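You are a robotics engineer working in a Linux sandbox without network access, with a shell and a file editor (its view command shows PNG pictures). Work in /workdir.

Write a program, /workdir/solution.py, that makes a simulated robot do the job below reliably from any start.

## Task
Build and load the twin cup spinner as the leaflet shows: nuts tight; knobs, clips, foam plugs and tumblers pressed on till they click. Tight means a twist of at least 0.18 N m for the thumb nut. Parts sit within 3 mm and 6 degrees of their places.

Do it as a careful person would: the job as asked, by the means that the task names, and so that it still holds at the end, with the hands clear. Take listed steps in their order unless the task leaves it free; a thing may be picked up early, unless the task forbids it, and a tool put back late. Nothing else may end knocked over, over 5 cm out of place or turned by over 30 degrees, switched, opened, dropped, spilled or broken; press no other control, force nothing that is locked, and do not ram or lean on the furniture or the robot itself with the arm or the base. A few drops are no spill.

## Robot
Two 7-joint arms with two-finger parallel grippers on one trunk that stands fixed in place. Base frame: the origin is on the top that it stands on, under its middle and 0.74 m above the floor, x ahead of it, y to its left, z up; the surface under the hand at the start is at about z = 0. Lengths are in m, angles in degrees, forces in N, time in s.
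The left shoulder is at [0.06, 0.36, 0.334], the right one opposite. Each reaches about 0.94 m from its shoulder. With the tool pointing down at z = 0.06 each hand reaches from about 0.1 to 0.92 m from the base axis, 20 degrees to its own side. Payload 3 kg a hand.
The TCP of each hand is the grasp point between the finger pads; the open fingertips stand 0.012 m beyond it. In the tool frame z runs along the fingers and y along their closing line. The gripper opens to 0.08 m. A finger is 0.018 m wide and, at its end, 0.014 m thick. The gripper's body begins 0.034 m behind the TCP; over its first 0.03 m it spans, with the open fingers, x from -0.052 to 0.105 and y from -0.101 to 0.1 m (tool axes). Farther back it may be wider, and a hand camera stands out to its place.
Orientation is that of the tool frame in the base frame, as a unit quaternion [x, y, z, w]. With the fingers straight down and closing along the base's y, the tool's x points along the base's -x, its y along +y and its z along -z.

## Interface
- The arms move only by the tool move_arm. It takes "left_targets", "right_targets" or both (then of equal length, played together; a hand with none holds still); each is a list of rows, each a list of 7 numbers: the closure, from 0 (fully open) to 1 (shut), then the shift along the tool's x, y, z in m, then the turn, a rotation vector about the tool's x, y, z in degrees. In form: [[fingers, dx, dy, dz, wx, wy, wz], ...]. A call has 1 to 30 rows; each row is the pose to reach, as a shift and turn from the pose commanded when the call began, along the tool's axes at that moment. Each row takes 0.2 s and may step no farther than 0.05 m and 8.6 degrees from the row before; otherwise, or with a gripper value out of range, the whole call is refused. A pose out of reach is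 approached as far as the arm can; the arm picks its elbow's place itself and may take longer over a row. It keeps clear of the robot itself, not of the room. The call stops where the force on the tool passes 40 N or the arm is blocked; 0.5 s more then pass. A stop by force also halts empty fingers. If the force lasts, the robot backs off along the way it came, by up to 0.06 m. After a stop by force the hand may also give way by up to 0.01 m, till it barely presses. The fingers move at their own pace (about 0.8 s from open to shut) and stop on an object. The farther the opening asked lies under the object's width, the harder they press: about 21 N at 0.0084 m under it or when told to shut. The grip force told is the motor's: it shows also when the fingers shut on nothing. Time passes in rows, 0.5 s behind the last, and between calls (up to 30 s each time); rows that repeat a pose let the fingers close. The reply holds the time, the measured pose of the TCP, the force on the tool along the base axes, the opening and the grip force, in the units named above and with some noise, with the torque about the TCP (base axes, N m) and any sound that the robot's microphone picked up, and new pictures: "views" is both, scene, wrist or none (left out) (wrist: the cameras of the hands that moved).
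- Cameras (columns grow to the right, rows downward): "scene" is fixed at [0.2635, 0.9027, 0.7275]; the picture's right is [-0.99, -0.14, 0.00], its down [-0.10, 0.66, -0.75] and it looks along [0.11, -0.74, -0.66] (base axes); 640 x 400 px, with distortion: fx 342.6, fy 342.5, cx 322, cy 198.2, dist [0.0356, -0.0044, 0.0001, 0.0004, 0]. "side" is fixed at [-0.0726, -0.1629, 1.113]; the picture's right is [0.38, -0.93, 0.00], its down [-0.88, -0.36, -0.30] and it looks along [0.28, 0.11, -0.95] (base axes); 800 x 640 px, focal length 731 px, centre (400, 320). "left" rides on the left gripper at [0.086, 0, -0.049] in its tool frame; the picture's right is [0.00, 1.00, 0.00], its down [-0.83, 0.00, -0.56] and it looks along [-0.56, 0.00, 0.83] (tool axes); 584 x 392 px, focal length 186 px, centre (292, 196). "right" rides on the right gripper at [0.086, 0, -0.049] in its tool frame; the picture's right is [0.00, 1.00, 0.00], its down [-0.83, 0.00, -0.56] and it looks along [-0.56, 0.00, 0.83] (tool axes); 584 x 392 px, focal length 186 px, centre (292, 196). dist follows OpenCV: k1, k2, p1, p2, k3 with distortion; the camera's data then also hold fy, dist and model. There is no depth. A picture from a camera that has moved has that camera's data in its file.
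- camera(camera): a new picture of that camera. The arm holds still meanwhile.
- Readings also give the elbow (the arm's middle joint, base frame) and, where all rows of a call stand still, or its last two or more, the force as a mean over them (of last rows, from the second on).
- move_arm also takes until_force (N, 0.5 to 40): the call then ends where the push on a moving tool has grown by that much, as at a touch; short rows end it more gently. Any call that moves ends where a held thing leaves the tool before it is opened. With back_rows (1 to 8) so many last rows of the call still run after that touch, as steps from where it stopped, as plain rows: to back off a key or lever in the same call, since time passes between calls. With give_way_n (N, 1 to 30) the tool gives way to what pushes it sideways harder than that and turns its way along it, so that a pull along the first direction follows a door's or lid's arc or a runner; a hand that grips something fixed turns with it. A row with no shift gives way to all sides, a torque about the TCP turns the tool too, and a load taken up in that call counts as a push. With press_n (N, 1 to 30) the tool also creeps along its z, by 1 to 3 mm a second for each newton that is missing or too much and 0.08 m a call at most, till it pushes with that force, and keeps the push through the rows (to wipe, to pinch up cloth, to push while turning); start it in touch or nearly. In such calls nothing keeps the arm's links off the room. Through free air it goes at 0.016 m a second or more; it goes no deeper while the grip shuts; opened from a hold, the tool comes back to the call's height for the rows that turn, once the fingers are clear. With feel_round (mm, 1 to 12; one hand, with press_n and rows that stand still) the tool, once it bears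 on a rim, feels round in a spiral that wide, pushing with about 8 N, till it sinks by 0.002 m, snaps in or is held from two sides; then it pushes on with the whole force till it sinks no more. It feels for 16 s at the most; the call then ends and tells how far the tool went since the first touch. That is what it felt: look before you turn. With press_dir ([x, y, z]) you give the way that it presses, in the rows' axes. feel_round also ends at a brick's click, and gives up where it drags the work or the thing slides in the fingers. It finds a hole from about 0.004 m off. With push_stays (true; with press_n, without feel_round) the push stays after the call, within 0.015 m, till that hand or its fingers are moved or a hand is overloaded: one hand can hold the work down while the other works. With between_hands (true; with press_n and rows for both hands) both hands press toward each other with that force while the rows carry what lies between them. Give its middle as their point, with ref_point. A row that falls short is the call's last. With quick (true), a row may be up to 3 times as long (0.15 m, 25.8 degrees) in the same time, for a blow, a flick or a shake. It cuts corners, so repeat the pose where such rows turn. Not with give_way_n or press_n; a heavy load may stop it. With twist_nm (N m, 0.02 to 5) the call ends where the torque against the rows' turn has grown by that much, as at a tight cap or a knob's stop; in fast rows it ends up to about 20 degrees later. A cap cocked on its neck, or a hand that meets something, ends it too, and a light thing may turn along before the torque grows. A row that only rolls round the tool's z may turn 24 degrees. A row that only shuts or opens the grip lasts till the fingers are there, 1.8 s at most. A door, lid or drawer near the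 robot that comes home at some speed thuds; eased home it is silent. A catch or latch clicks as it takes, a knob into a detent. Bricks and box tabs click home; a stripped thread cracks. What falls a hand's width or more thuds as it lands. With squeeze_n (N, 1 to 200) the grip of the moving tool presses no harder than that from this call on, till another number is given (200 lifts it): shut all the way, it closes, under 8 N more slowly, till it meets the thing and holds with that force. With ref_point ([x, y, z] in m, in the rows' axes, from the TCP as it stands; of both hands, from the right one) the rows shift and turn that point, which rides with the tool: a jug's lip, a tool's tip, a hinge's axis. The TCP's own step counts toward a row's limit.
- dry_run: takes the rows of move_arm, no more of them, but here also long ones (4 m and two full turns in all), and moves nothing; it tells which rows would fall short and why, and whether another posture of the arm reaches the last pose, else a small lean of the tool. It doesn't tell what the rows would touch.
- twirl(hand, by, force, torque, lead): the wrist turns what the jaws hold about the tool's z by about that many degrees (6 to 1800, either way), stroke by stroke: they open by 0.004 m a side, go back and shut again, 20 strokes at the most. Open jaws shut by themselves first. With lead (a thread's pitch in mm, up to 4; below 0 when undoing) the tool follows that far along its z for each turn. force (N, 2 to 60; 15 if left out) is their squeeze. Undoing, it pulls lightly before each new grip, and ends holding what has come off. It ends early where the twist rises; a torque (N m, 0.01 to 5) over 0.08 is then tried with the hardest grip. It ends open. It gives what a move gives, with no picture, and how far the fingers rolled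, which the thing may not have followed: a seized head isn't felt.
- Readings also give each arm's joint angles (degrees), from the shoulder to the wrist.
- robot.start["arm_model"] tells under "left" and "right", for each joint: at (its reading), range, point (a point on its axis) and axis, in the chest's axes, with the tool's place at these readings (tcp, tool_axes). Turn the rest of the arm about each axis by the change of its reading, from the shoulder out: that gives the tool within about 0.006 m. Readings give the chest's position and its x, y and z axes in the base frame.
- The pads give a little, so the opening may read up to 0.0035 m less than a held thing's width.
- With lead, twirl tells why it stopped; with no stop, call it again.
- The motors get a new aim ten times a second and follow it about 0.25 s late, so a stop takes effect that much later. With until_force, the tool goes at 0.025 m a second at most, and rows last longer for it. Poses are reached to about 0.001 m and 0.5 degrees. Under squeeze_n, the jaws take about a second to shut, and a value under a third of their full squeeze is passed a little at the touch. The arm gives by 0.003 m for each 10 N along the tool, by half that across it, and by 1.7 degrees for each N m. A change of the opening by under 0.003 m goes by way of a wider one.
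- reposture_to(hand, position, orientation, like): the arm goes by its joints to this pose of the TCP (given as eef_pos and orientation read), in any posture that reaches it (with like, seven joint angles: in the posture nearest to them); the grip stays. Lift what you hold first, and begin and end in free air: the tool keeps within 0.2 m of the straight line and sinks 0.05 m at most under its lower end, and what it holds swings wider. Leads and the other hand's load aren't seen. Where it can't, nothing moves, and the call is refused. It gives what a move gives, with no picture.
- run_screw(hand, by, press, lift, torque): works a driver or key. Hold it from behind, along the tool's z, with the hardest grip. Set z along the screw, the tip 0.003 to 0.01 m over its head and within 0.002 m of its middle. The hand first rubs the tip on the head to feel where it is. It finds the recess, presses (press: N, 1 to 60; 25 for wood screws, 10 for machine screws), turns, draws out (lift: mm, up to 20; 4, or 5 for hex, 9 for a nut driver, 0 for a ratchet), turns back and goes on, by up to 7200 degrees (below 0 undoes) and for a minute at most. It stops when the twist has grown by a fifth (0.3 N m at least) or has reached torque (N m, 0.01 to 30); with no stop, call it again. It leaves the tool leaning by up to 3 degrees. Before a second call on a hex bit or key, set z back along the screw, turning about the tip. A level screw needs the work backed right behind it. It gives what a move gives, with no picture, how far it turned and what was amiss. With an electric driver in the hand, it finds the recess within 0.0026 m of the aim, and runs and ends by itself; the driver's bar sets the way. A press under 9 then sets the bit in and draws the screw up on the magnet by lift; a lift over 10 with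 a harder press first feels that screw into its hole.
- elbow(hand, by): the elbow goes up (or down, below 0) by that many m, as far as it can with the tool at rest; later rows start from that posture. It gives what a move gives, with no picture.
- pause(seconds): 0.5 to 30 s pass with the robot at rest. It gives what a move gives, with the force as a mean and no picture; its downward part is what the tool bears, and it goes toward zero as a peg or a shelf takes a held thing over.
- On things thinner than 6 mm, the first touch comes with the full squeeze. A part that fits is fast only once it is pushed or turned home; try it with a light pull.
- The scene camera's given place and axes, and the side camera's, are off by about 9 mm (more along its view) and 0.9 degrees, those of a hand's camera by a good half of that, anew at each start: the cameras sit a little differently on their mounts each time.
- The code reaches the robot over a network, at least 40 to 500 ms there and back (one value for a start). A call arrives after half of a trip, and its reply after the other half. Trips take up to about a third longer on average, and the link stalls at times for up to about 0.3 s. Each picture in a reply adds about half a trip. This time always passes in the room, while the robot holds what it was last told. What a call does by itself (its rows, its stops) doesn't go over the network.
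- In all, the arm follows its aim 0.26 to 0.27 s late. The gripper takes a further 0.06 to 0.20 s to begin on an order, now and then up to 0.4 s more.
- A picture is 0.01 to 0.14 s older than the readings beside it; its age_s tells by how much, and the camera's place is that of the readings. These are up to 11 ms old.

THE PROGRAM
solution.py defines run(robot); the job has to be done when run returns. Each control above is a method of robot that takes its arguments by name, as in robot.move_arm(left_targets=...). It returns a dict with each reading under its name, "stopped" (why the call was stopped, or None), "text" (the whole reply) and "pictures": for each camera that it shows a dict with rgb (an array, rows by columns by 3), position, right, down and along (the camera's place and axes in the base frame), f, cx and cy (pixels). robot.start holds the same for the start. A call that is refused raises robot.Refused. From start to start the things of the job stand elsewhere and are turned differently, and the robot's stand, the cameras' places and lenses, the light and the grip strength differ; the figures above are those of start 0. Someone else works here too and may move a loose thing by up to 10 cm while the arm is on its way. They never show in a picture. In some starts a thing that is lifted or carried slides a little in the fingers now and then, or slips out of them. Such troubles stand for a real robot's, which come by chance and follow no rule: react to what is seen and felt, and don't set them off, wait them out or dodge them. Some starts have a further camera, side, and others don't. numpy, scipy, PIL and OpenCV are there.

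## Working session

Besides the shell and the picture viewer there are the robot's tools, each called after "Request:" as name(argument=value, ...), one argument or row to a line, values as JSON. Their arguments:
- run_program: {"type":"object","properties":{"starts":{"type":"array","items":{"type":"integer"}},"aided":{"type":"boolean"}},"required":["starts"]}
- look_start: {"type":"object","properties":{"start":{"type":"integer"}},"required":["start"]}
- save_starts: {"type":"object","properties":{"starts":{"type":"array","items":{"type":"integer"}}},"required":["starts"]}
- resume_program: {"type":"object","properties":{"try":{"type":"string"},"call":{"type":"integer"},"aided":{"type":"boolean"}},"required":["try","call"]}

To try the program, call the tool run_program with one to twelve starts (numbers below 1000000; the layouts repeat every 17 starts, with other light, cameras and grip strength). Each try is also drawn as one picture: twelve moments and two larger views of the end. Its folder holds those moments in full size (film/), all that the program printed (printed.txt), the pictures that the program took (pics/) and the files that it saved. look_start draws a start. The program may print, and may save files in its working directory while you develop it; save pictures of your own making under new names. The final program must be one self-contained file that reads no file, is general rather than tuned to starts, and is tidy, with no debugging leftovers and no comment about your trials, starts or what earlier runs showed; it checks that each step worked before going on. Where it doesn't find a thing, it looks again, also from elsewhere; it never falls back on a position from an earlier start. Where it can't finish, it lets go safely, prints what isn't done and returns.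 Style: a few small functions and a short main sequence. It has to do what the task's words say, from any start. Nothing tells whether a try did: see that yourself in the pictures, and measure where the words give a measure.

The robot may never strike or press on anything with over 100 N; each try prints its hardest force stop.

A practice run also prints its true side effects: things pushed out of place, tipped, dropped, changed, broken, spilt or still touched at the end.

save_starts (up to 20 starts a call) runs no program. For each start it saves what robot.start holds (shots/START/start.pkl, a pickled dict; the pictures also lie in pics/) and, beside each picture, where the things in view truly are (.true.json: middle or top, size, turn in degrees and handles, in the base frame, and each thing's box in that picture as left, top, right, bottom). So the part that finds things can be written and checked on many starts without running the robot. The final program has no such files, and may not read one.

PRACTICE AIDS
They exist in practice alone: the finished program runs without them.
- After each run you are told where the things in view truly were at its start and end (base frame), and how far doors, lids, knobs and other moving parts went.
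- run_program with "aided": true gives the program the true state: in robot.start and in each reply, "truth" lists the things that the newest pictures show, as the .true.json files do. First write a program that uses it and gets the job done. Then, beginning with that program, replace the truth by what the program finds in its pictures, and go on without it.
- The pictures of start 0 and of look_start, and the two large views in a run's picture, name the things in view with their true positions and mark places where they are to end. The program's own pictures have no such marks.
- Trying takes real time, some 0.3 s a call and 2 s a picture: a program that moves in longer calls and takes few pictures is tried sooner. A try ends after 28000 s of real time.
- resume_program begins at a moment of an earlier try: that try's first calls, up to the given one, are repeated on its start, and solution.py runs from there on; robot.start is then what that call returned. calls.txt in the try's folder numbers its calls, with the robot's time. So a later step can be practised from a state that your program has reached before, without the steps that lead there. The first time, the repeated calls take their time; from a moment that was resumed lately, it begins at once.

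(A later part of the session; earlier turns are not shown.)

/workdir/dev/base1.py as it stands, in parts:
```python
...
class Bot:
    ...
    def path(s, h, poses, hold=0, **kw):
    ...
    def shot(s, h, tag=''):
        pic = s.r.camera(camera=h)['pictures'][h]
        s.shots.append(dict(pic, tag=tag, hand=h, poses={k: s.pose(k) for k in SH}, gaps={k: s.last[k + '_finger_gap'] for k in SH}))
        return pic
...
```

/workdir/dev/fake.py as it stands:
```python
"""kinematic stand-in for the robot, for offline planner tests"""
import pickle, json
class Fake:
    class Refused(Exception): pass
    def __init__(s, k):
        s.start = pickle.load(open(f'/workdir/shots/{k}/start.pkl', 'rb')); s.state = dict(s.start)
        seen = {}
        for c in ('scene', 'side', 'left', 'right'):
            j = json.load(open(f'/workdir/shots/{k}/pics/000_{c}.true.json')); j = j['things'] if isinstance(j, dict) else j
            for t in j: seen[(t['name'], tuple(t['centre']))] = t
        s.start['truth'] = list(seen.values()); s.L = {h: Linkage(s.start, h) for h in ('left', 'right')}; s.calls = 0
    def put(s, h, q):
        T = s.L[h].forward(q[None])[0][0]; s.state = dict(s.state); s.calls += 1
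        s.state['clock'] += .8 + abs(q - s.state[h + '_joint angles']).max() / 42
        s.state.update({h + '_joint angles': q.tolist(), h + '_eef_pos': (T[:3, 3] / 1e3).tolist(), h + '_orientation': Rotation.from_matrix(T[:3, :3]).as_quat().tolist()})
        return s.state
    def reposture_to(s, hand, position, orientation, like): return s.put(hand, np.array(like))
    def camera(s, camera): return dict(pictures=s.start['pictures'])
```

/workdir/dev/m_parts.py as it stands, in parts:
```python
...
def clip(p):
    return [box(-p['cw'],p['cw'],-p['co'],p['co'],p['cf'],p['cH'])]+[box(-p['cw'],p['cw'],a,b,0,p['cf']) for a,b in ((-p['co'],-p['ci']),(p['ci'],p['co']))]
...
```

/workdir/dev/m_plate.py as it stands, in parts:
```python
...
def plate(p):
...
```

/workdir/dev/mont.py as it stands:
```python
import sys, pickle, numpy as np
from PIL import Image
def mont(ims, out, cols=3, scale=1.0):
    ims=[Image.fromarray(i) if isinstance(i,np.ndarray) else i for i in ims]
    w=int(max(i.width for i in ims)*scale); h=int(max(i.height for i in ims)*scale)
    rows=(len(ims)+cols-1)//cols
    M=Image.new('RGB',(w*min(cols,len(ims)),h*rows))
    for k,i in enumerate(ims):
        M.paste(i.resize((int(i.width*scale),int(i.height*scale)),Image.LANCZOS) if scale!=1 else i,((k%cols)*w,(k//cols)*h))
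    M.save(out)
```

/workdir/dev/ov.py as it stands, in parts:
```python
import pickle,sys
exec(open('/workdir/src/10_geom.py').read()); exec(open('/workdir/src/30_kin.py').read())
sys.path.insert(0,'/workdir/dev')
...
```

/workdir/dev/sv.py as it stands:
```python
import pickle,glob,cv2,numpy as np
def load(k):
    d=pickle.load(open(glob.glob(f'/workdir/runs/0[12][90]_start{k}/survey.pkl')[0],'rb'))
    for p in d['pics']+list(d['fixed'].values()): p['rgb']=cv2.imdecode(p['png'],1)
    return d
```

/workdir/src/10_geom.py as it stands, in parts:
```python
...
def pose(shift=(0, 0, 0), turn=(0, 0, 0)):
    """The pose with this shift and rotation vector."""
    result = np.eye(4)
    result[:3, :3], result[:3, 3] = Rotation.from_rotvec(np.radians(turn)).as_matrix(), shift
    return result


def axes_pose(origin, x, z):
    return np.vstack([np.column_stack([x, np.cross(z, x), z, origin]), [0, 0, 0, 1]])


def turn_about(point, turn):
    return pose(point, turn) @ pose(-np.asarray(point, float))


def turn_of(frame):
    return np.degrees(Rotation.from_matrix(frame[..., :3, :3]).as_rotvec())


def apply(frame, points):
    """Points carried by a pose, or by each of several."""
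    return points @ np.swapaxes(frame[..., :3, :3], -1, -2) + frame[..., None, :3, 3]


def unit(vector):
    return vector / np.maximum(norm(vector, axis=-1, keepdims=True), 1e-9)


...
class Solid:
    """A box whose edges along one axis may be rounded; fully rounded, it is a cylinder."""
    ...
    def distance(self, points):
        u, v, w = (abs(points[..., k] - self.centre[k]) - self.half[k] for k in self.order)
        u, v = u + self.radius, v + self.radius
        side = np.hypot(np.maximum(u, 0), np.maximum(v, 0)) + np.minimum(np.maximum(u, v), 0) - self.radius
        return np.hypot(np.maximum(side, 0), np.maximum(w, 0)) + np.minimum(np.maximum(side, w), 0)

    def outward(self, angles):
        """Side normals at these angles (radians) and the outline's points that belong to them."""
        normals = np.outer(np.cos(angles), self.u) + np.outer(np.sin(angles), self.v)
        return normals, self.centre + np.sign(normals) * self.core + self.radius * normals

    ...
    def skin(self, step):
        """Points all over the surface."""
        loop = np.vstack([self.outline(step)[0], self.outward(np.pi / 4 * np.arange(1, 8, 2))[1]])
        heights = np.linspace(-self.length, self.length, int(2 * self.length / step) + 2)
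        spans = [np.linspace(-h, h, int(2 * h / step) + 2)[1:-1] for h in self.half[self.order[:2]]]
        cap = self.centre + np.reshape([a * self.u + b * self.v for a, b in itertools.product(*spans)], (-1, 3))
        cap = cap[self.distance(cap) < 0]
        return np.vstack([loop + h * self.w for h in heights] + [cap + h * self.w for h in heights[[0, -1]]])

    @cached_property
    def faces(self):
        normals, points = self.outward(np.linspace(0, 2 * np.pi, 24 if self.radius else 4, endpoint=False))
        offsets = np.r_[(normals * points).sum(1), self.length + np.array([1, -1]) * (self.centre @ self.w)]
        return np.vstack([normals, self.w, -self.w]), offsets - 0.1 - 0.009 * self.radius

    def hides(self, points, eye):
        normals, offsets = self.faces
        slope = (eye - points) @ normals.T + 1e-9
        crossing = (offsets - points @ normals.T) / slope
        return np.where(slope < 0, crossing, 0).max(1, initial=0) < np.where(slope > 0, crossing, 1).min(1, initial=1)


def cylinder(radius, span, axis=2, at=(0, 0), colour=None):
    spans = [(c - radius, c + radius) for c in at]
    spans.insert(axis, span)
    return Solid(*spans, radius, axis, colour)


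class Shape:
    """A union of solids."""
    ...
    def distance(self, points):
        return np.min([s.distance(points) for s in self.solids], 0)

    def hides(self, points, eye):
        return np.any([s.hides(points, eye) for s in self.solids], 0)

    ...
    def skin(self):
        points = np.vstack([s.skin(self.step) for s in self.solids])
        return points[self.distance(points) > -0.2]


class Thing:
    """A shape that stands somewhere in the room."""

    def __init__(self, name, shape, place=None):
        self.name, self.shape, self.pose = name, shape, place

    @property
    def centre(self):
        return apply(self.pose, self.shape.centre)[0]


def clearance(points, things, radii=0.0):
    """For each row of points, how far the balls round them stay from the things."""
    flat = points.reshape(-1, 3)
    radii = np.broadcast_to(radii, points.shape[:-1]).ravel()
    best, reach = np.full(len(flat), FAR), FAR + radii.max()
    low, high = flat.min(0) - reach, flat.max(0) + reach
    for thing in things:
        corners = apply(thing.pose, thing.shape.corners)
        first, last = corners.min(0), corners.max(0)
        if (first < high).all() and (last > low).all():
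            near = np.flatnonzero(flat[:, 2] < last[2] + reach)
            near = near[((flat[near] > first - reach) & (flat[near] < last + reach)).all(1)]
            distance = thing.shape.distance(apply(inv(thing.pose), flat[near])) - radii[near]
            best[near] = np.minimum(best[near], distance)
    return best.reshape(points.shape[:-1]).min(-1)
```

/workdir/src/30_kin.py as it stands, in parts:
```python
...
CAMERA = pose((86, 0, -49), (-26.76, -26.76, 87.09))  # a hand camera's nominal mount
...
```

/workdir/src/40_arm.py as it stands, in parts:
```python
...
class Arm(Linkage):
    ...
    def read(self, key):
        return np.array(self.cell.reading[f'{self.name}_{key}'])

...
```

View /workdir/v/f.png

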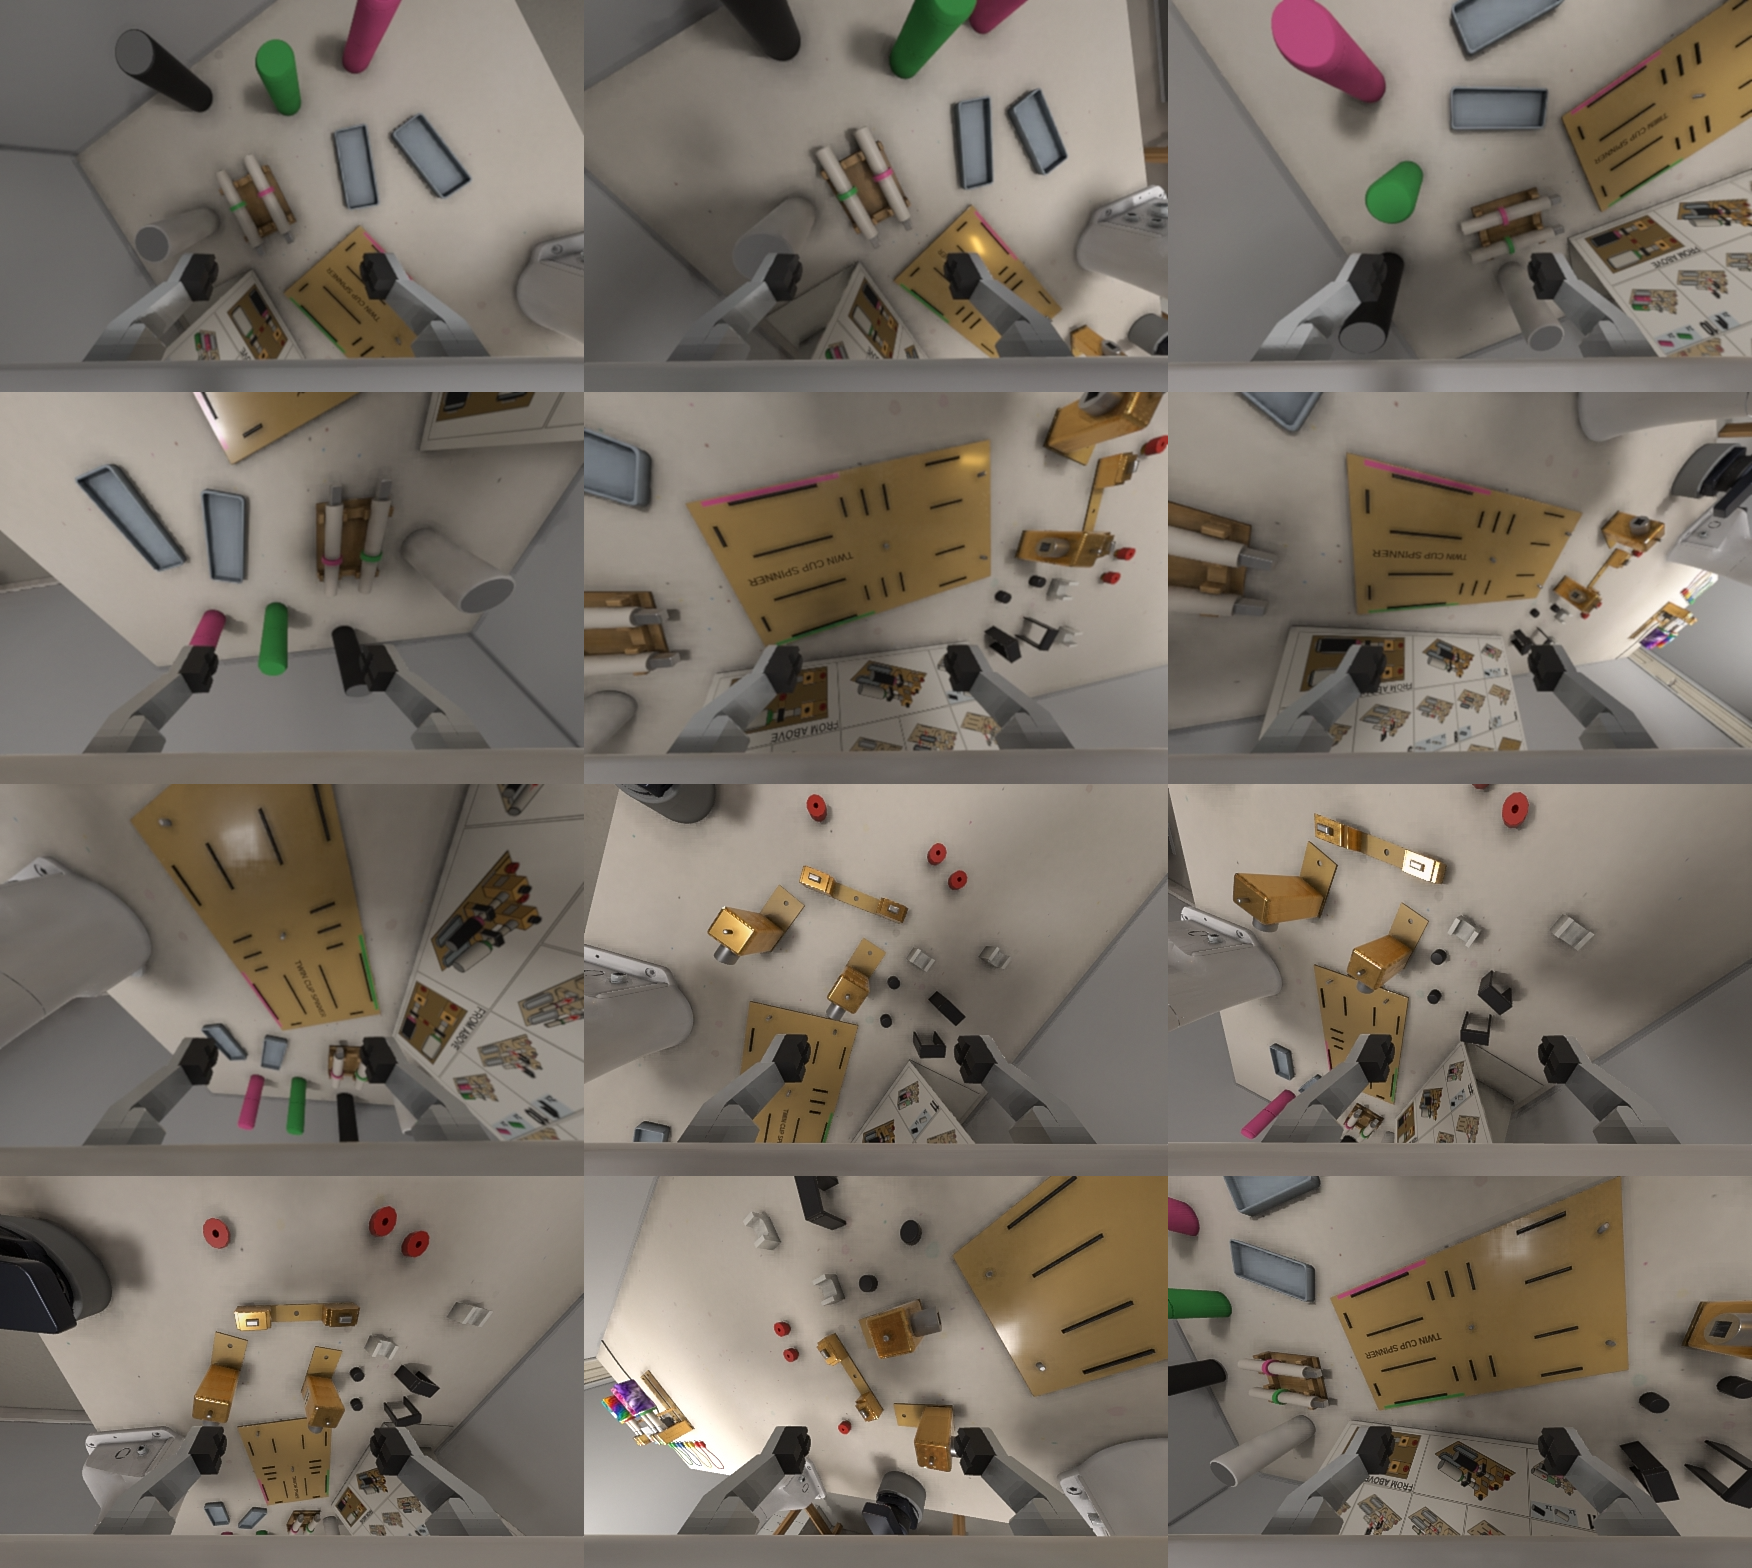

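```bash
cd /workdir/src && python - <<'EOF'
s=open('10_geom.py').read()
s=s.replace('''    @cached_property
    def faces(self):''','''    def creases(self, step):
        """Points and tangents along the sharp edges."""
        loop, tangents = self.outline(step)
        lines = [(loop + h * self.w, tangents) for h in (-self.length, self.length)]
        return lines + (self.uprights(np.pi / 4 * np.arange(1, 8, 2), step) if not self.radius else [])

    def limbs(self, eye, step):
        """Points and tangents along the two lines where the rounded side turns away from the eye."""
        angles = (np.arange(180) + 0.5) * np.pi / 90
        normals, points = self.outward(angles)
        facing = ((eye - points) * normals).sum(1) > 0
        return self.uprights(angles[facing != np.roll(facing, 1)], step) if self.radius else []

    def uprights(self, angles, step):
        heights = np.linspace(-self.length, self.length, int(2 * self.length / step) + 2)[1:-1, None]
        return [(foot + heights * self.w, np.tile(self.w, (len(heights), 1))) for foot in self.outward(angles)[1]]

    @cached_property
    def faces(self):''')
s=s.replace('''        points = np.vstack([s.skin(self.step) for s in self.solids])
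        return points[self.distance(points) > -0.2]
''','''        points = np.vstack([s.skin(self.step) for s in self.solids])
        return points[self.distance(points) > -0.2]

    @cached_property
    def creases(self):
        """For each solid, its sharp edges without the seams where it runs flush into a like one."""
        found = []
        for solid in self.solids:
            points, tangents = map(np.vstack, zip(*solid.creases(self.step / 3)))
            across = unit(np.cross(tangents, (0.3, 0.5, 0.8)))
            ring = [points + 0.3 * (np.cos(a) * across + np.sin(a) * np.cross(tangents, across))
                    for a in np.arange(12) * np.pi / 6]
            alike = Shape(*(s for s in self.solids if s.colour == solid.colour))
            sharp = ~np.isin((alike.distance(np.array(ring)) < 0).sum(0), (5, 6, 7, 12))
            found.append((points[sharp], tangents[sharp]))
        return found

    def edges(self, eye):
        """Points and tangents of the edges that a camera at this point can tell apart."""
        lines = []
        for solid, (points, tangents) in zip(self.solids, self.creases):
            if norm(eye - solid.centre) > 70 * solid.half.min():
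                outer = solid.distance(points + 0.3 * unit(points - eye)) > 0
                points, tangents = points[outer], tangents[outer]
            lines += [(points, tangents)] + solid.limbs(eye, self.step / 3)
        points, tangents = map(np.vstack, zip(*lines))
        seen = ~self.hides(points, eye)
        return points[seen], tangents[seen]
''')
open('10_geom.py','w').write(s)
EOF
cat > 20_parts.py <<'EOF'

# ---------------------------------------------------------------- the kit

def mirrored(*spans):
    """A span and its mirror image."""
    return [(low, high) for a, b in spans for low, high in ((a, b), (-b, -a))]


def plate_shape():
    solids = [Solid(190, 100, (0, 7), colour='gold')]
    solids += [cylinder(3, (7, 20), at=stud, colour='steel') for stud in ((-170, -60), (-170, 60), (-15, 0))]
    for lane, side in itertools.product((-60, 60), (-1, 1)):
        for x, y, length, width in ((-115, 26.5 * side, 25, 2), (-15 + 14.5 * side, 0, 2, 16),
                                    (100 + 73 * side, 0, 2, 12), (100, 30 * side, 50, 2)):
            solids.append(Solid((x - length, x + length), (lane + y - width, lane + y + width), (7, 10), colour='black'))
    return Shape(*solids, step=18.0)


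def arm_shape(colour):
    return Shape(Solid((-85, -63), 6, 6, colour='steel'), cylinder(11, (-63, 85), 0, colour='white'),
                 cylinder(15, (10.5, 18.5), 0, colour=colour))


PLATE = plate_shape()
MOTOR = Shape(Solid((-62, 34), 24, (0, 3), colour='gold'), Solid((-8, 36), 23.5, (3, 84.5), 4, colour='gold'),
              cylinder(3, (84.5, 96), at=(14, 0), colour='steel'), cylinder(13, (36, 62), 0, (0, 61.5), 'steel'))
BRIDGE = Shape(Solid(12, 83, (0, 3), colour='gold'),
               *(Solid(12, y, (3, 28), colour='gold') for y in mirrored((37, 83))),
               *(Solid(12, y, (28, 34), colour='gold') for y in mirrored((42, 78))),
               *(Solid(4, y, (34, 42), colour='steel') for y in mirrored((52, 68))))
NUT = Shape(cylinder(9.5, (0, 6), colour='gold'), cylinder(12.8, (6, 18.5), colour='red'), step=7.0)
KNOB = Shape(cylinder(10.6, (0, 18), colour='black'), step=7.0)
SADDLE = Shape(Solid(12, 18, (0, 14.5), colour='white'),
               *(Solid(12, y, (14.5, 30), colour='white') for y in mirrored((11.5, 18))), step=8.0)
CLIP = Shape(Solid(12, 23, (46, 53), colour='black'),
             *(Solid(12, y, (0, 46), colour='black') for y in mirrored((19, 23))), step=8.0)
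TRAY = Shape(Solid(69, 26, (0, 2), colour='blue'),
             *(Solid(66, y, (0, 16), colour='blue') for y in mirrored((24.5, 27))),
             *(Solid(x, 23, (0, 16), colour='blue') for x in mirrored((67.5, 70))))
ARMS = {colour: arm_shape(colour) for colour in ('green', 'pink')}
PLUGS = {colour: Shape(cylinder(23, (0, 126), colour=colour), step=12.0) for colour in ('green', 'pink')}
TUMBLERS = {colour: Shape(cylinder(26.5, (0, 130), colour=colour), step=12.0) for colour in ('white', 'black')}

EOF
cat > 50_vision.py <<'EOF'

# ---------------------------------------------------------------- seeing

ON_BENCH = (8, 8, 0, 0, 0, 8)  # how far a fit may shift and turn a thing


class Picture:
    """A hand camera's picture and where the hand was."""

    def __init__(self, arm, shot):
        self.arm, self.rgb, self.focal = arm, shot['rgb'], shot['f']
        self.middle = np.array([shot['cx'], shot['cy']]) - 0.5
        self.tool = axes_pose(np.zeros(3), unit(np.array(shot['right'])), unit(np.array(shot['along']))) @ inv(CAMERA)
        self.tool[:3, 3] = arm.pose[:3, 3]
        half = arm.gap / 2
        fingers = [Solid(12, y, z) for thick, z in ((18, (-12, 14)), (33, (-36, -8)))
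                   for y in mirrored((half - 1.5, half + thick))]
        self.hand = Thing('hand', Shape(Solid(25, 105, (-100, -32)), *fingers), self.tool)

    @property
    def camera(self):
        return self.tool @ self.arm.mount

    @cached_property
    def tones(self):
        return np.sqrt(self.rgb.astype(np.float32) + 4)

    @cached_property
    def grain(self):
        """Per pixel, how plainly an edge passes, with twice its normal's angle as the phase."""
        smooth = cv2.GaussianBlur(self.tones, (0, 0), 0.7)
        dx, dy = (cv2.Sobel(smooth, -1, k, 1 - k, scale=1 / 8) for k in (1, 0))
        xx, xy, yy = (cv2.GaussianBlur(a.sum(2), (0, 0), 1.0) for a in (dx * dx, dx * dy, dy * dy))
        return (xx - yy + 2j * xy) / (xx + yy + 0.05)

    @cached_property
    def tints(self):
        """Per pixel, the logarithms of red and of blue against green, and of the lightness, all against the bench."""
        red, green, blue = np.log(cv2.GaussianBlur(self.rgb.astype(np.float32), (0, 0), 0.8) + 8).transpose(2, 0, 1)
        tints = np.dstack([red - green, blue - green, (red + green + blue) / 3])
        upper = tints[:300:4, ::4].reshape(-1, 3)
        return tints - np.median(upper[norm(upper[:, :2], axis=1) < 0.25], 0)

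    def project(self, points):
        local = apply(inv(self.camera), points)
        return self.focal * local[..., :2] / np.maximum(local[..., 2:], 1) + self.middle

    def sample(self, field, pixels):
        columns, rows = np.moveaxis(np.rint(pixels).astype(int), -1, 0)
        return field[rows.clip(0, field.shape[0] - 1), columns.clip(0, field.shape[1] - 1)]

    def shows(self, points, hiders=()):
        """Which points lie in the picture, with neither the hand nor these things in front."""
        pixels, eye = self.project(points), self.camera[:3, 3]
        seen = ((pixels > 4) & (pixels < np.array(self.rgb.shape[1::-1]) - 5)).all(1)
        rays = unit(points - eye)
        for thing in (self.hand, *hiders):
            to_local, offset = inv(thing.pose), thing.centre - eye
            near = seen & (offset @ offset - (rays @ offset) ** 2 < norm(thing.shape.size / 2) ** 2)
            if near.any():
                seen[near] = ~thing.shape.hides(apply(to_local, points[near]), apply(to_local, eye)[0])
        return seen

    def outline(self, shape, place, hiders=()):
        """The visible edge points of a shape at a place, with their pixels and normals in the picture."""
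        points, tangents = shape.edges(apply(inv(place), self.camera[:3, 3])[0])
        points, tangents = apply(place, points), tangents @ place[:3, :3].T
        seen = self.shows(points, hiders)
        pixels = self.project(points[seen])
        return points[seen], pixels, unit(self.project(points[seen] + tangents[seen]) - pixels)[:, ::-1] * (1, -1)

    def edge_offsets(self, pixels, normals, reach):
        """How far along each normal the likeliest edge lies, and how plain it is (0 to 1)."""
        steps = np.arange(-reach - 2, reach + 2.1, 0.5)
        line = pixels[:, None] + steps[:, None] * normals[:, None]
        beside = (normals[:, ::-1] * (1, -1))[:, None]
        profile = sum(cv2.remap(self.tones, (line + k * beside).astype(np.float32), None, cv2.INTER_CUBIC,
                                borderMode=cv2.BORDER_REPLICATE) for k in (-1, 0, 1)) / 3
        slope = norm(cv2.filter2D(profile, -1, np.array([[-0.1, -0.3, -0.35, 0, 0.35, 0.3, 0.1]])), axis=2)
        before, here, after = slope[:, 3:-5], slope[:, 4:-4], slope[:, 5:-3]
        merit = np.where((here >= before) & (here > after), np.minimum(here, 2), 0)
        best = np.arange(len(merit)), (merit * np.exp(-1.4 * (steps[4:-4] / reach) ** 2)).argmax(1)
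        fine = (before - after)[best] / 4 / np.minimum((before - 2 * here + after)[best], -1e-6)
        return steps[4:-4][best[1]] + fine.clip(-0.5, 0.5), ((merit[best] - 0.1) / 0.5).clip(0, 1)


def fit(thing, pictures, play=ON_BENCH, hiders=(), reaches=(5, 3, 2, 1.5), axes=np.eye(3), calibrate=()):
    """Moves a thing, and the mounts of the listed arms' cameras, till its edges match the pictures.

    Returns the share of its edges that is found there."""
    play = np.r_[play, [5, 5, 5, 0.6, 0.6, 0.6] * len(calibrate)]
    total, found = np.zeros(len(play)), 0.0
    for reach in reaches:
        rows, offsets, weights, centre = [], [], [], thing.centre
        for picture in pictures:
            points, pixels, normals = picture.outline(thing.shape, thing.pose, hiders)
            if len(points) < 8:
                continue
            camera = picture.camera
            local = apply(inv(camera), points)
            pull = np.c_[normals, -(normals * local[:, :2]).sum(1) / local[:, 2]] * picture.focal / local[:, 2:]
            world = pull @ camera[:3, :3].T
            mount = -np.c_[pull, np.radians(np.cross(local, pull))]
            rows.append(np.hstack([world @ axes, np.radians(np.cross(points - centre, world)) @ axes]
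                                  + [mount * (arm is picture.arm) for arm in calibrate]) * play)
            offset, weight = picture.edge_offsets(pixels, normals, reach)
            offsets.append(offset), weights.append(weight)
        if not rows:
            return 0.0
        rows, offsets, weights = map(np.concatenate, (rows, offsets, weights))
        step = np.zeros(len(play))
        for _ in range(8):
            trust = weights / (1 + ((offsets - rows @ step) * 4 / reach) ** 2)
            step = np.linalg.solve(rows.T * trust @ rows + np.eye(len(play)), rows.T @ (trust * offsets) - total)
        total += step
        found = np.mean(weights * np.exp(-(offsets - rows @ step) ** 2))
        shift, turn, *mounts = (step * play).reshape(-1, 3)
        thing.pose = pose(axes @ shift) @ turn_about(centre, axes @ turn) @ thing.pose
        for k, arm in enumerate(calibrate):
            arm.mount = arm.mount @ pose(*mounts[2 * k:2 * k + 2])
    return found

EOF
cat > ../dev/off.py <<'EOF'
"""offline helpers"""
import sys,glob,pickle,time,os
sys.path.insert(0,'/workdir/dev')
for f in sorted(glob.glob('/workdir/src/*.py')): exec(compile(open(f).read(),f,'exec'))
exec(open('/workdir/dev/fake.py').read())
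import sv
from mont import mont
np.set_printoptions(precision=2,suppress=True,linewidth=170)
class Stub:
    def __init__(s,name): s.name=name; s.mount=CAMERA
def survey(k,cal=True):
    d=sv.load(k); arms={h:Stub(h) for h in('left','right')}; pics=[]
    for p in d['pics']:
        a=arms[p['hand']]; a.pose=p['tool']; a.gap=p['gap']; P=Picture(a,p); P.tag=p['tag']; pics.append(P)
    if cal and os.path.exists('/workdir/dev/cal.pkl'):
        c=pickle.load(open('/workdir/dev/cal.pkl','rb'))[k]
        for h in arms: arms[h].mount=c[h]
        d['plate']=c['plate']
    return d,arms,pics
SH={'spinner base plate':PLATE,'support bridge':BRIDGE,'spinner motor':MOTOR,'bearing saddle':SADDLE,'drip tray':TRAY,'pink collar arm':ARMS['pink'],'green collar arm':ARMS['green'],'speed knob':KNOB,'keeper clip':CLIP,'pink foam plug':PLUGS['pink'],'black skinny tumbler':TUMBLERS['black']}
def true_things(truth):
    out=[]
    for t in truth:
        n=t['name']; x,y,z=1000*np.array(t['centre']); yaw=t['yaw']
        if 'collar' in n: yaw+=90 if 'pink' in n else -90
        out.append(Thing(n,SH[n],pose((x,y,27 if 'collar' in n else 0),yaw*Z)))
    return out
def yaw_of(T): return np.degrees(np.arctan2(T[1,0],T[0,0]))
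def draw(P,things,k=1,crop=None,hiders=(),size=300):
    uv=np.vstack([P.outline(t.shape,t.pose,hiders)[1] for t in things]); im=(255*(P.rgb/255.)**.75).astype('u1')
    if crop is not None:
        c=(uv.min(0)+uv.max(0))/2; k=size/((uv.max(0)-uv.min(0)).max()+crop); o=size/2-k*c; sz=(size,size)
    else: o=np.array([k/2-.5]*2); sz=(int(584*k),int(392*k))
    im=cv2.warpAffine(im,np.array([[k,0,o[0]],[0,k,o[1]]]),sz,flags=cv2.INTER_CUBIC)
    for p in (uv*k+o).round().astype(int): cv2.circle(im,(int(p[0]),int(p[1])),0,(0,255,255),-1)
    return im
EOF
cd /workdir; cat > /tmp/c1.py <<'EOF'
exec(open('/workdir/dev/off.py').read())
cal={}
for k in range(17,34):
    d,arms,pics=survey(k,False); T=true_things(d['truth']); plate=T[0]; p0=plate.pose.copy(); t=time.time()
    pics=[p for p in pics if p.tag in (4,5,6)]
    f=fit(plate,pics,(8,8,1,0,0,4),reaches=(10,7,5,3,2,1.5,1.5),calibrate=list(arms.values()))
    cal[k]=dict(plate=plate.pose,**{h:a.mount for h,a in arms.items()})
    print(k,round(f,2),(plate.pose-p0)[:3,3],round(yaw_of(plate.pose)-yaw_of(p0),2),*[np.r_[(inv(CAMERA)@a.mount)[:3,3],turn_of(inv(CAMERA)@a.mount)] for a in arms.values()],round(time.time()-t,1))
pickle.dump(cal,open('dev/cal.pkl','wb'))
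EOF
export OMP_NUM_THREADS=1; python /tmp/c1.py
```

```text
17 0.87 [ 0.28  0.06 -1.09] -0.24 [ 3.99 -0.45 -1.9   0.21 -0.2   0.54] [-10.35  -1.59   5.96  -0.3    0.35  -0.32] 1.7
18 0.9 [ 0.42 -0.02 -0.52] -0.34 [ 2.14 -2.24  6.67 -0.26  0.23 -0.01] [ 5.47  0.49  5.6  -0.11 -0.3  -0.63] 2.0
19 0.84 [ 0.12 -0.57 -0.47] -0.17 [ -2.15  -0.23 -13.02   0.2    0.01   0.16] [-0.94  0.47 10.14 -0.71  0.55 -0.33] 1.0
20 0.83 [ 0.23  0.44 -0.85] -0.2 [-4.03 -0.16  0.25 -0.11 -0.1   0.27] [-3.08 -0.15 -8.09 -0.12 -0.1  -0.35] 1.2
21 0.88 [ 0.29 -0.75 -0.21] -0.55 [ 1.72  0.01 -1.16  0.14 -0.13 -0.35] [-4.22  0.82  2.24 -0.2  -0.53  0.4 ] 1.0
22 0.82 [-0.14  0.2  -0.49] 0.29 [-3.3   2.82 -2.62 -0.15  0.02 -0.28] [ 0.41  1.72 -4.69  0.24  0.61  0.25] 0.9
23 0.81 [0.6  0.26 0.32] -0.19 [-3.62  1.76  1.58  0.22  0.22 -0.14] [  2.57  -3.07 -10.23   0.16  -0.51   0.88] 0.9
24 0.86 [-0.23  0.08  0.15] -0.49 [ 1.08  4.48 -1.68 -0.04 -0.32  0.35] [-5.24 -4.49 -0.98 -0.49  0.08  0.09] 1.1
25 0.87 [0.13 0.14 0.04] 0.19 [-6.89 -1.14 -5.65  0.11 -0.35  0.67] [ 3.95  1.03 -5.59 -0.63  0.01  0.02] 1.2
26 0.85 [ 0.11 -1.19 -0.63] -0.46 [-4.63  1.23 -2.33  0.47  0.01 -0.24] [ -2.22  -0.32 -11.2    0.69  -0.57  -0.13] 0.9
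27 0.85 [-0.1   0.41 -0.64] 0.05 [-1.72  2.54  2.36  0.24 -0.11 -0.15] [ 2.95 -4.02  4.31  0.18 -0.42 -0.12] 1.0
28 0.87 [ 0.45  0.02 -1.1 ] -0.32 [-3.76 -0.43 -6.19 -0.05  0.29 -0.31] [ 3.06  1.29 -5.06  0.28 -0.17 -0.17] 1.2
29 0.82 [ 0.72  0.27 -0.06] -0.02 [ -1.19  -1.49 -11.92  -0.04   0.23  -0.17] [ 4.33  0.51  5.63  0.37 -0.3  -0.14] 1.0
30 0.89 [-0.01 -0.31 -0.28] 0.03 [ 0.48 -1.63  9.7  -0.06 -0.23  0.06] [-1.87 -0.71  3.28 -0.16 -0.14  0.17] 1.0
31 0.83 [ 0.44  0.44 -0.06] 0.27 [-3.83 -1.24  6.36  0.18 -0.05 -0.13] [-3.96  4.76  4.62 -0.1   0.26 -0.34] 1.2
32 0.89 [-0.29  0.08 -0.13] -0.28 [ 2.12  6.33 -9.68 -0.14 -0.2  -0.05] [ 2.86 -4.87  7.59 -0.2   0.56 -0.25] 1.0
33 0.88 [ 0.14  0.46 -1.54] 0.2 [ 6.25 -6.1  -9.04 -0.52  0.46 -0.22] [ 1.7  -4.08 -2.57 -0.2  -0.13  0.01] 1.1
```

```bash
cd /workdir; cat > /tmp/c2.py <<'EOF'
exec(open('/workdir/dev/off.py').read())
from collections import defaultdict
E=defaultdict(list); C=defaultdict(list); ims=[]
for k in range(17,34):
    d,arms,pics=survey(k); T=true_things(d['truth'])
    for t in T:
        side='left' if t.pose[1,3]>T[0].pose[1,3] else 'right'
        P=[p for p in pics if p.arm.name==side and p.tag in (0,1,2,3)]; p0=t.pose.copy(); hid=[o for o in T if o is not t]
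        f=fit(t,P,hiders=hid); e=inv(p0)@t.pose; sc=[]
        for p in P:
            pts,px,n=p.outline(t.shape,t.pose,hid)
            if len(pts)>20: sc.append((p.sample(p.grain,px)*(n[:,0]-1j*n[:,1])**2).real.mean())
            for s in t.shape.solids:
                sk=s.skin(3.); eye=apply(inv(t.pose),p.camera[:3,3])[0]; sk=s.centre+(sk-s.centre)*.6 if 0 else sk
                sk=sk[~t.shape.hides(sk,eye)]; w=apply(t.pose,sk); w=w[p.shows(w,hid)]
                if len(w)>30: C[t.name[-10:],s.colour].append(np.median(p.sample(p.tints,p.project(w)),0))
        E[t.name].append([*e[:2,3],yaw_of(e),f,np.mean(sc)])
        if k==22 and t.name not in [i[0] for i in ims] and t is not T[0]:
            p=max(P,key=lambda p:len(p.outline(t.shape,t.pose,hid)[0])/norm(p.camera[:3,3]-t.centre)); ims.append((t.name,draw(p,[t],crop=14,hiders=hid)))
for n,e in E.items(): e=np.array(e); print(n[-12:].ljust(12),'mean',e.mean(0),'sd',e.std(0)[:3],'max',abs(e).max(0)[:3],'min',e.min(0)[3:])
for n,c in C.items(): c=np.array(c); print(n,np.percentile(c,3,0),np.median(c,0),np.percentile(c,97,0))
mont([i[1] for i in ims],'v/f.png',5)
EOF
export OMP_NUM_THREADS=1; time python /tmp/c2.py
```

```text
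r base plate mean [-0.61  0.6  -0.11  0.8   0.85] sd [0.95 0.38 0.26] max [1.86 1.29 0.5 ] min [0.73 0.81]
pport bridge mean [-0.12  0.13  0.1   0.74  0.58] sd [0.44 0.34 0.26] max [1.14 0.57 0.52] min [0.64 0.52]
pinner motor mean [-0.42 -0.13 -0.12  0.68  0.66] sd [0.5  0.48 0.36] max [1.41 1.45 0.83] min [0.56 0.57]
aring saddle mean [ 0.3   0.05 -0.1   0.72  0.41] sd [0.46 0.46 0.41] max [1.32 1.05 1.17] min [0.56 0.31]
drip tray    mean [ 0.84  2.02 -0.03  0.66  0.71] sd [1.24 1.26 0.46] max [3.38 3.94 1.75] min [0.5  0.58]
k collar arm mean [0.61 0.18 0.06 0.77 0.57] sd [0.42 0.47 0.27] max [1.28 1.16 0.5 ] min [0.7  0.53]
n collar arm mean [0.45 0.27 0.03 0.72 0.49] sd [0.43 0.48 0.31] max [1.48 1.19 0.64] min [0.63 0.45]
speed knob   mean [ 0.34 -0.2   0.55  0.76  0.77] sd [0.4  0.53 0.5 ] max [1.3  1.44 1.48] min [0.54 0.7 ]
keeper clip  mean [0.68 0.31 0.35 0.69 0.74] sd [0.75 0.72 2.05] max [2.72 2.51 5.07] min [0.5  0.61]
nk foam plug mean [-0.2  -0.16  1.84  0.78  0.79] sd [0.54 0.37 4.07] max [ 1.49  0.85 11.11] min [0.6  0.63]
inny tumbler mean [0.23 0.03 0.98 0.77 0.87] sd [0.71 0.77 4.89] max [1.89 1.83 9.06] min [0.61 0.67]
('base plate', 'gold') [ 0.09 -0.42 -0.47] [ 0.16 -0.4  -0.24] [ 0.16 -0.16  0.23]
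('base plate', 'steel') [ 0.06 -0.25 -0.52] [ 0.1  -0.22 -0.13] [ 0.11 -0.08  0.13]
('base plate', 'black') [-0.02 -0.45 -1.11] [ 0.16 -0.37 -0.66] [ 0.28 -0.12 -0.23]
('ort bridge', 'gold') [ 0.06 -0.51 -0.84] [ 0.15 -0.3  -0.46] [ 0.24 -0.13  0.24]
('ort bridge', 'steel') [-0.01 -0.36 -0.85] [ 0.12 -0.2  -0.48] [ 0.2  -0.02  0.36]
('nner motor', 'gold') [ 0.09 -0.51 -0.77] [ 0.16 -0.36 -0.39] [ 0.23 -0.16 -0.02]
('nner motor', 'steel') [-0.01 -0.52 -1.01] [ 0.08 -0.24 -0.46] [0.27 0.01 0.03]
('ing saddle', 'white') [-0.02 -0.02 -0.64] [-0.01  0.   -0.23] [0.01 0.01 0.04]
('drip tray', 'blue') [-0.11  0.   -0.89] [-0.09  0.09 -0.44] [-0.01  0.12  0.1 ]
('collar arm', 'steel') [-0.   -0.02 -0.52] [ 0.   -0.   -0.27] [0.01 0.01 0.14]
('collar arm', 'white') [ 0.01 -0.04 -0.42] [ 0.02 -0.02 -0.19] [ 0.03 -0.01  0.2 ]
('collar arm', 'pink') [ 0.4   0.13 -0.78] [ 0.44  0.16 -0.47] [ 0.56  0.24 -0.14]
('collar arm', 'green') [-0.37 -0.46 -0.92] [-0.29 -0.36 -0.68] [-0.22 -0.28 -0.25]
('speed knob', 'black') [-0.01 -0.01 -1.33] [ 0.    0.   -0.93] [ 0.02  0.01 -0.61]
('eeper clip', 'black') [-0.01 -0.02 -1.48] [ 0.   -0.   -1.19] [ 0.02  0.04 -0.54]
(' foam plug', 'pink') [-0.79 -0.56 -0.71] [ 0.73  0.39 -0.43] [ 0.76  0.42 -0.17]
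('ny tumbler', 'black') [-0.16 -0.14 -1.46] [-0.   -0.   -1.15] [ 0.03  0.02 -0.69]
real	1m48.636s
user	1m44.258s
sys	0m0.472s
```

View /workdir/v/f.png

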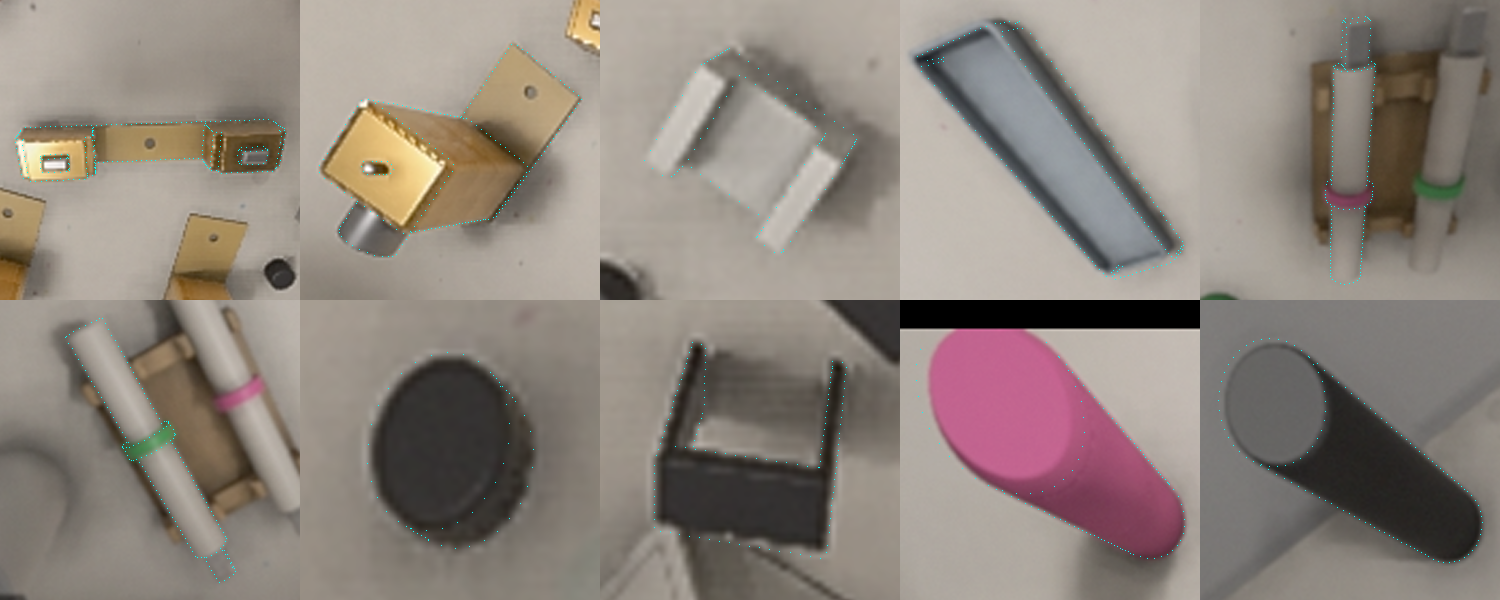

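```bash
cd /workdir; cat > /tmp/c3.py <<'EOF'
exec(open('/workdir/dev/off.py').read())
best={}
for k in range(17,34):
    d,arms,pics=survey(k); T=true_things(d['truth'])
    for p in pics:
        g=p.tones[330:,:].mean(2); sharp=np.percentile(abs(cv2.Laplacian(cv2.GaussianBlur(p.tones[250:340],(0,0),.5),-1)),99)/np.percentile(abs(cv2.Sobel(p.tones[250:340],-1,1,0)),99)
        for t in T:
            if t.shape in (TRAY,CLIP):
                c=apply(t.pose,t.shape.corners)
                if p.shows(c,[o for o in T if o is not t]).all():
                    px=p.project(c); best.setdefault(t.name,[]).append((sharp*np.ptp(px,axis=0).mean(),k,draw(p,[t],crop=10,size=380)))
ims=[]
for n,b in best.items():
    b.sort(key=lambda a:-a[0]); ims+=[a[2] for a in b[:4]]; print(n,[a[1] for a in b[:4]])
mont(ims,'v/f.png',4)
EOF
export OMP_NUM_THREADS=1; time python /tmp/c3.py
```

```text
keeper clip [18, 18, 18, 18]
drip tray [25, 33, 33, 30]
real	0m23.477s
user	0m20.651s
sys	0m0.626s
```

View /workdir/v/f.png

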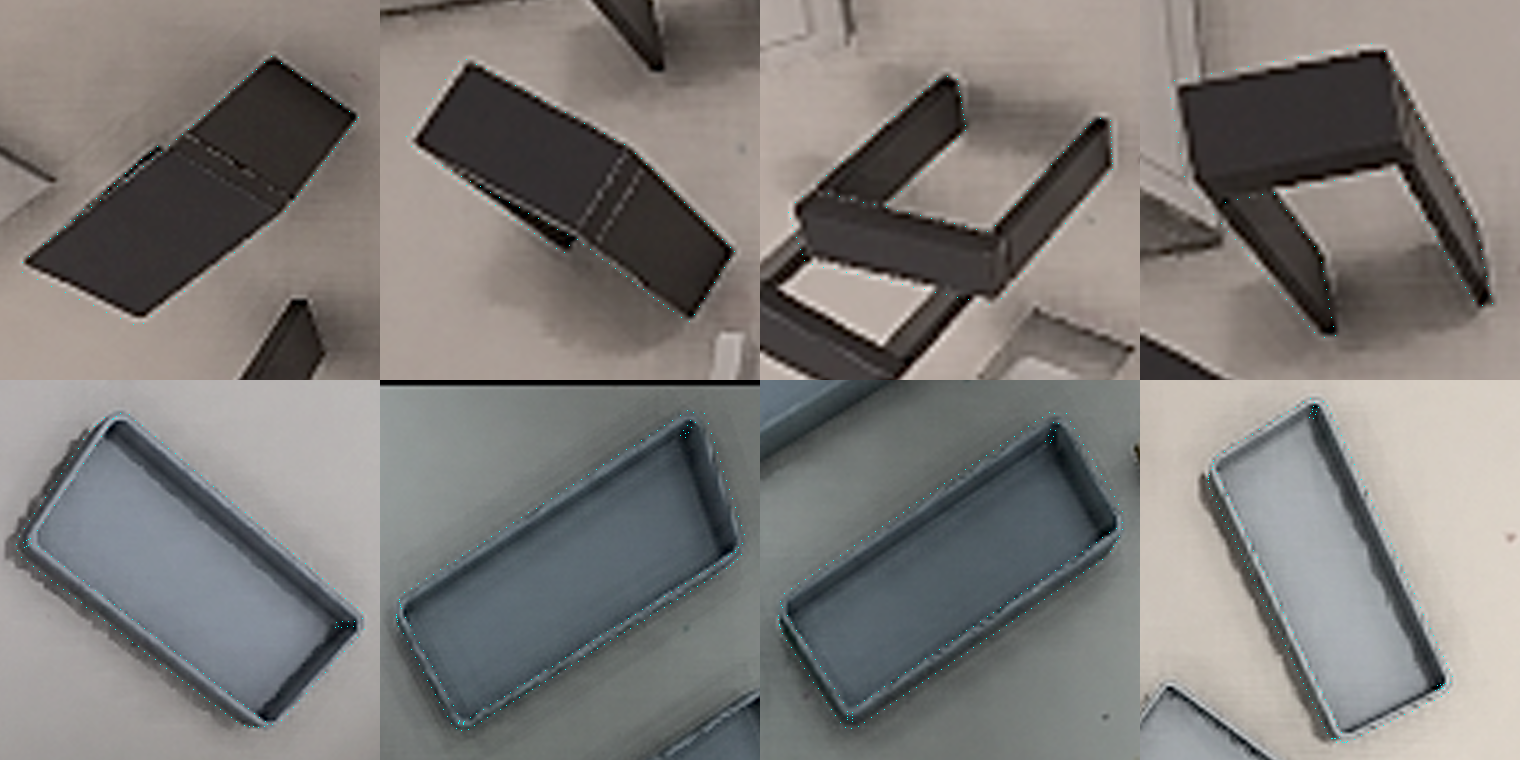

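```bash
cd /workdir; python - <<'EOF'
s=open('src/10_geom.py').read()
old=s[s.index("    def edges(self, eye):"):s.index("class Thing:")]
new='''    def edges(self, eye):
        """Points and tangents of the edges that a camera at this point can tell apart.

        Black shows only its outline, a thin blue wall only its lit rim, any other thin solid only its outline."""
        lines = [(*line, np.full(len(line[0]), k)) for k, solid in enumerate(self.solids)
                 for line in [self.creases[k]] + solid.limbs(eye, self.step / 3)]
        points, tangents, owner = map(np.concatenate, zip(*lines))
        seen = ~self.hides(points, eye)
        points, tangents, owner = points[seen], tangents[seen], owner[seen]
        beyond, plain = points + 200 * unit(points - eye), np.ones(len(points), bool)
        black = np.array([solid.colour == 'black' for solid in self.solids])[owner]
        for k, solid in enumerate(self.solids):
            which = black if solid.colour == 'black' else owner == k
            if solid.colour == 'black' or norm(eye - solid.centre) > 70 * solid.half.min():
                plain[which] &= solid.hides(points[which], beyond[which]) == (solid.colour == 'blue')
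        return points[plain], tangents[plain]


'''
s=s.replace(old,new)
s=s.replace('''        slope = (eye - points) @ normals.T + 1e-9
        crossing = (offsets - points @ normals.T) / slope
        return np.where(slope < 0, crossing, 0).max(1, initial=0) < np.where(slope > 0, crossing, 1).min(1, initial=1)''','''        slope = normals @ (eye - points).T + 1e-9
        crossing = (offsets[:, None] - normals @ points.T) / slope
        return np.where(slope < 0, crossing, 0).max(0) < np.where(slope > 0, crossing, 1).min(0)''')
open('src/10_geom.py','w').write(s)
EOF
cat > /tmp/c4.py <<'EOF'
exec(open('/workdir/dev/off.py').read())
def ortho(pics,z,x0,x1,y0,y1,s=1.5):
    g=np.stack(np.meshgrid(np.arange(x1,x0,-s),np.arange(y1,y0,-s),z,indexing='ij'),-1).reshape(-1,3); sh=(len(np.arange(x1,x0,-s)),-1); A=[]
    for p in pics:
        v=p.sample(p.rgb,p.project(g)).astype('f4'); v[~p.shows(g)]=np.nan; A.append(v)
    return np.nan_to_num(np.nanmedian(A,0)).reshape(*sh,3).astype('u1')
d,arms,pics=survey(33)
P=[p for p in pics if p.tag!='start']
ims=[]
p=[p for p in pics if p.arm.name=='right' and p.tag==3][0]
im=ortho([p],8.,380,600,-680,-420,.4); ims.append(im)
for h,t in (('left',5),('right',5),('left',0),('left','start'),('right',6)):
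    p=[p for p in pics if p.arm.name==h and p.tag==t][0]; ims.append(p.rgb)
mont(ims,'v/f.png',3)
EOF
python /tmp/c4.py
```

```text
/tmp/c4.py:6: RuntimeWarning: All-NaN slice encountered
  return np.nan_to_num(np.nanmedian(A,0)).reshape(*sh,3).astype('u1')
```

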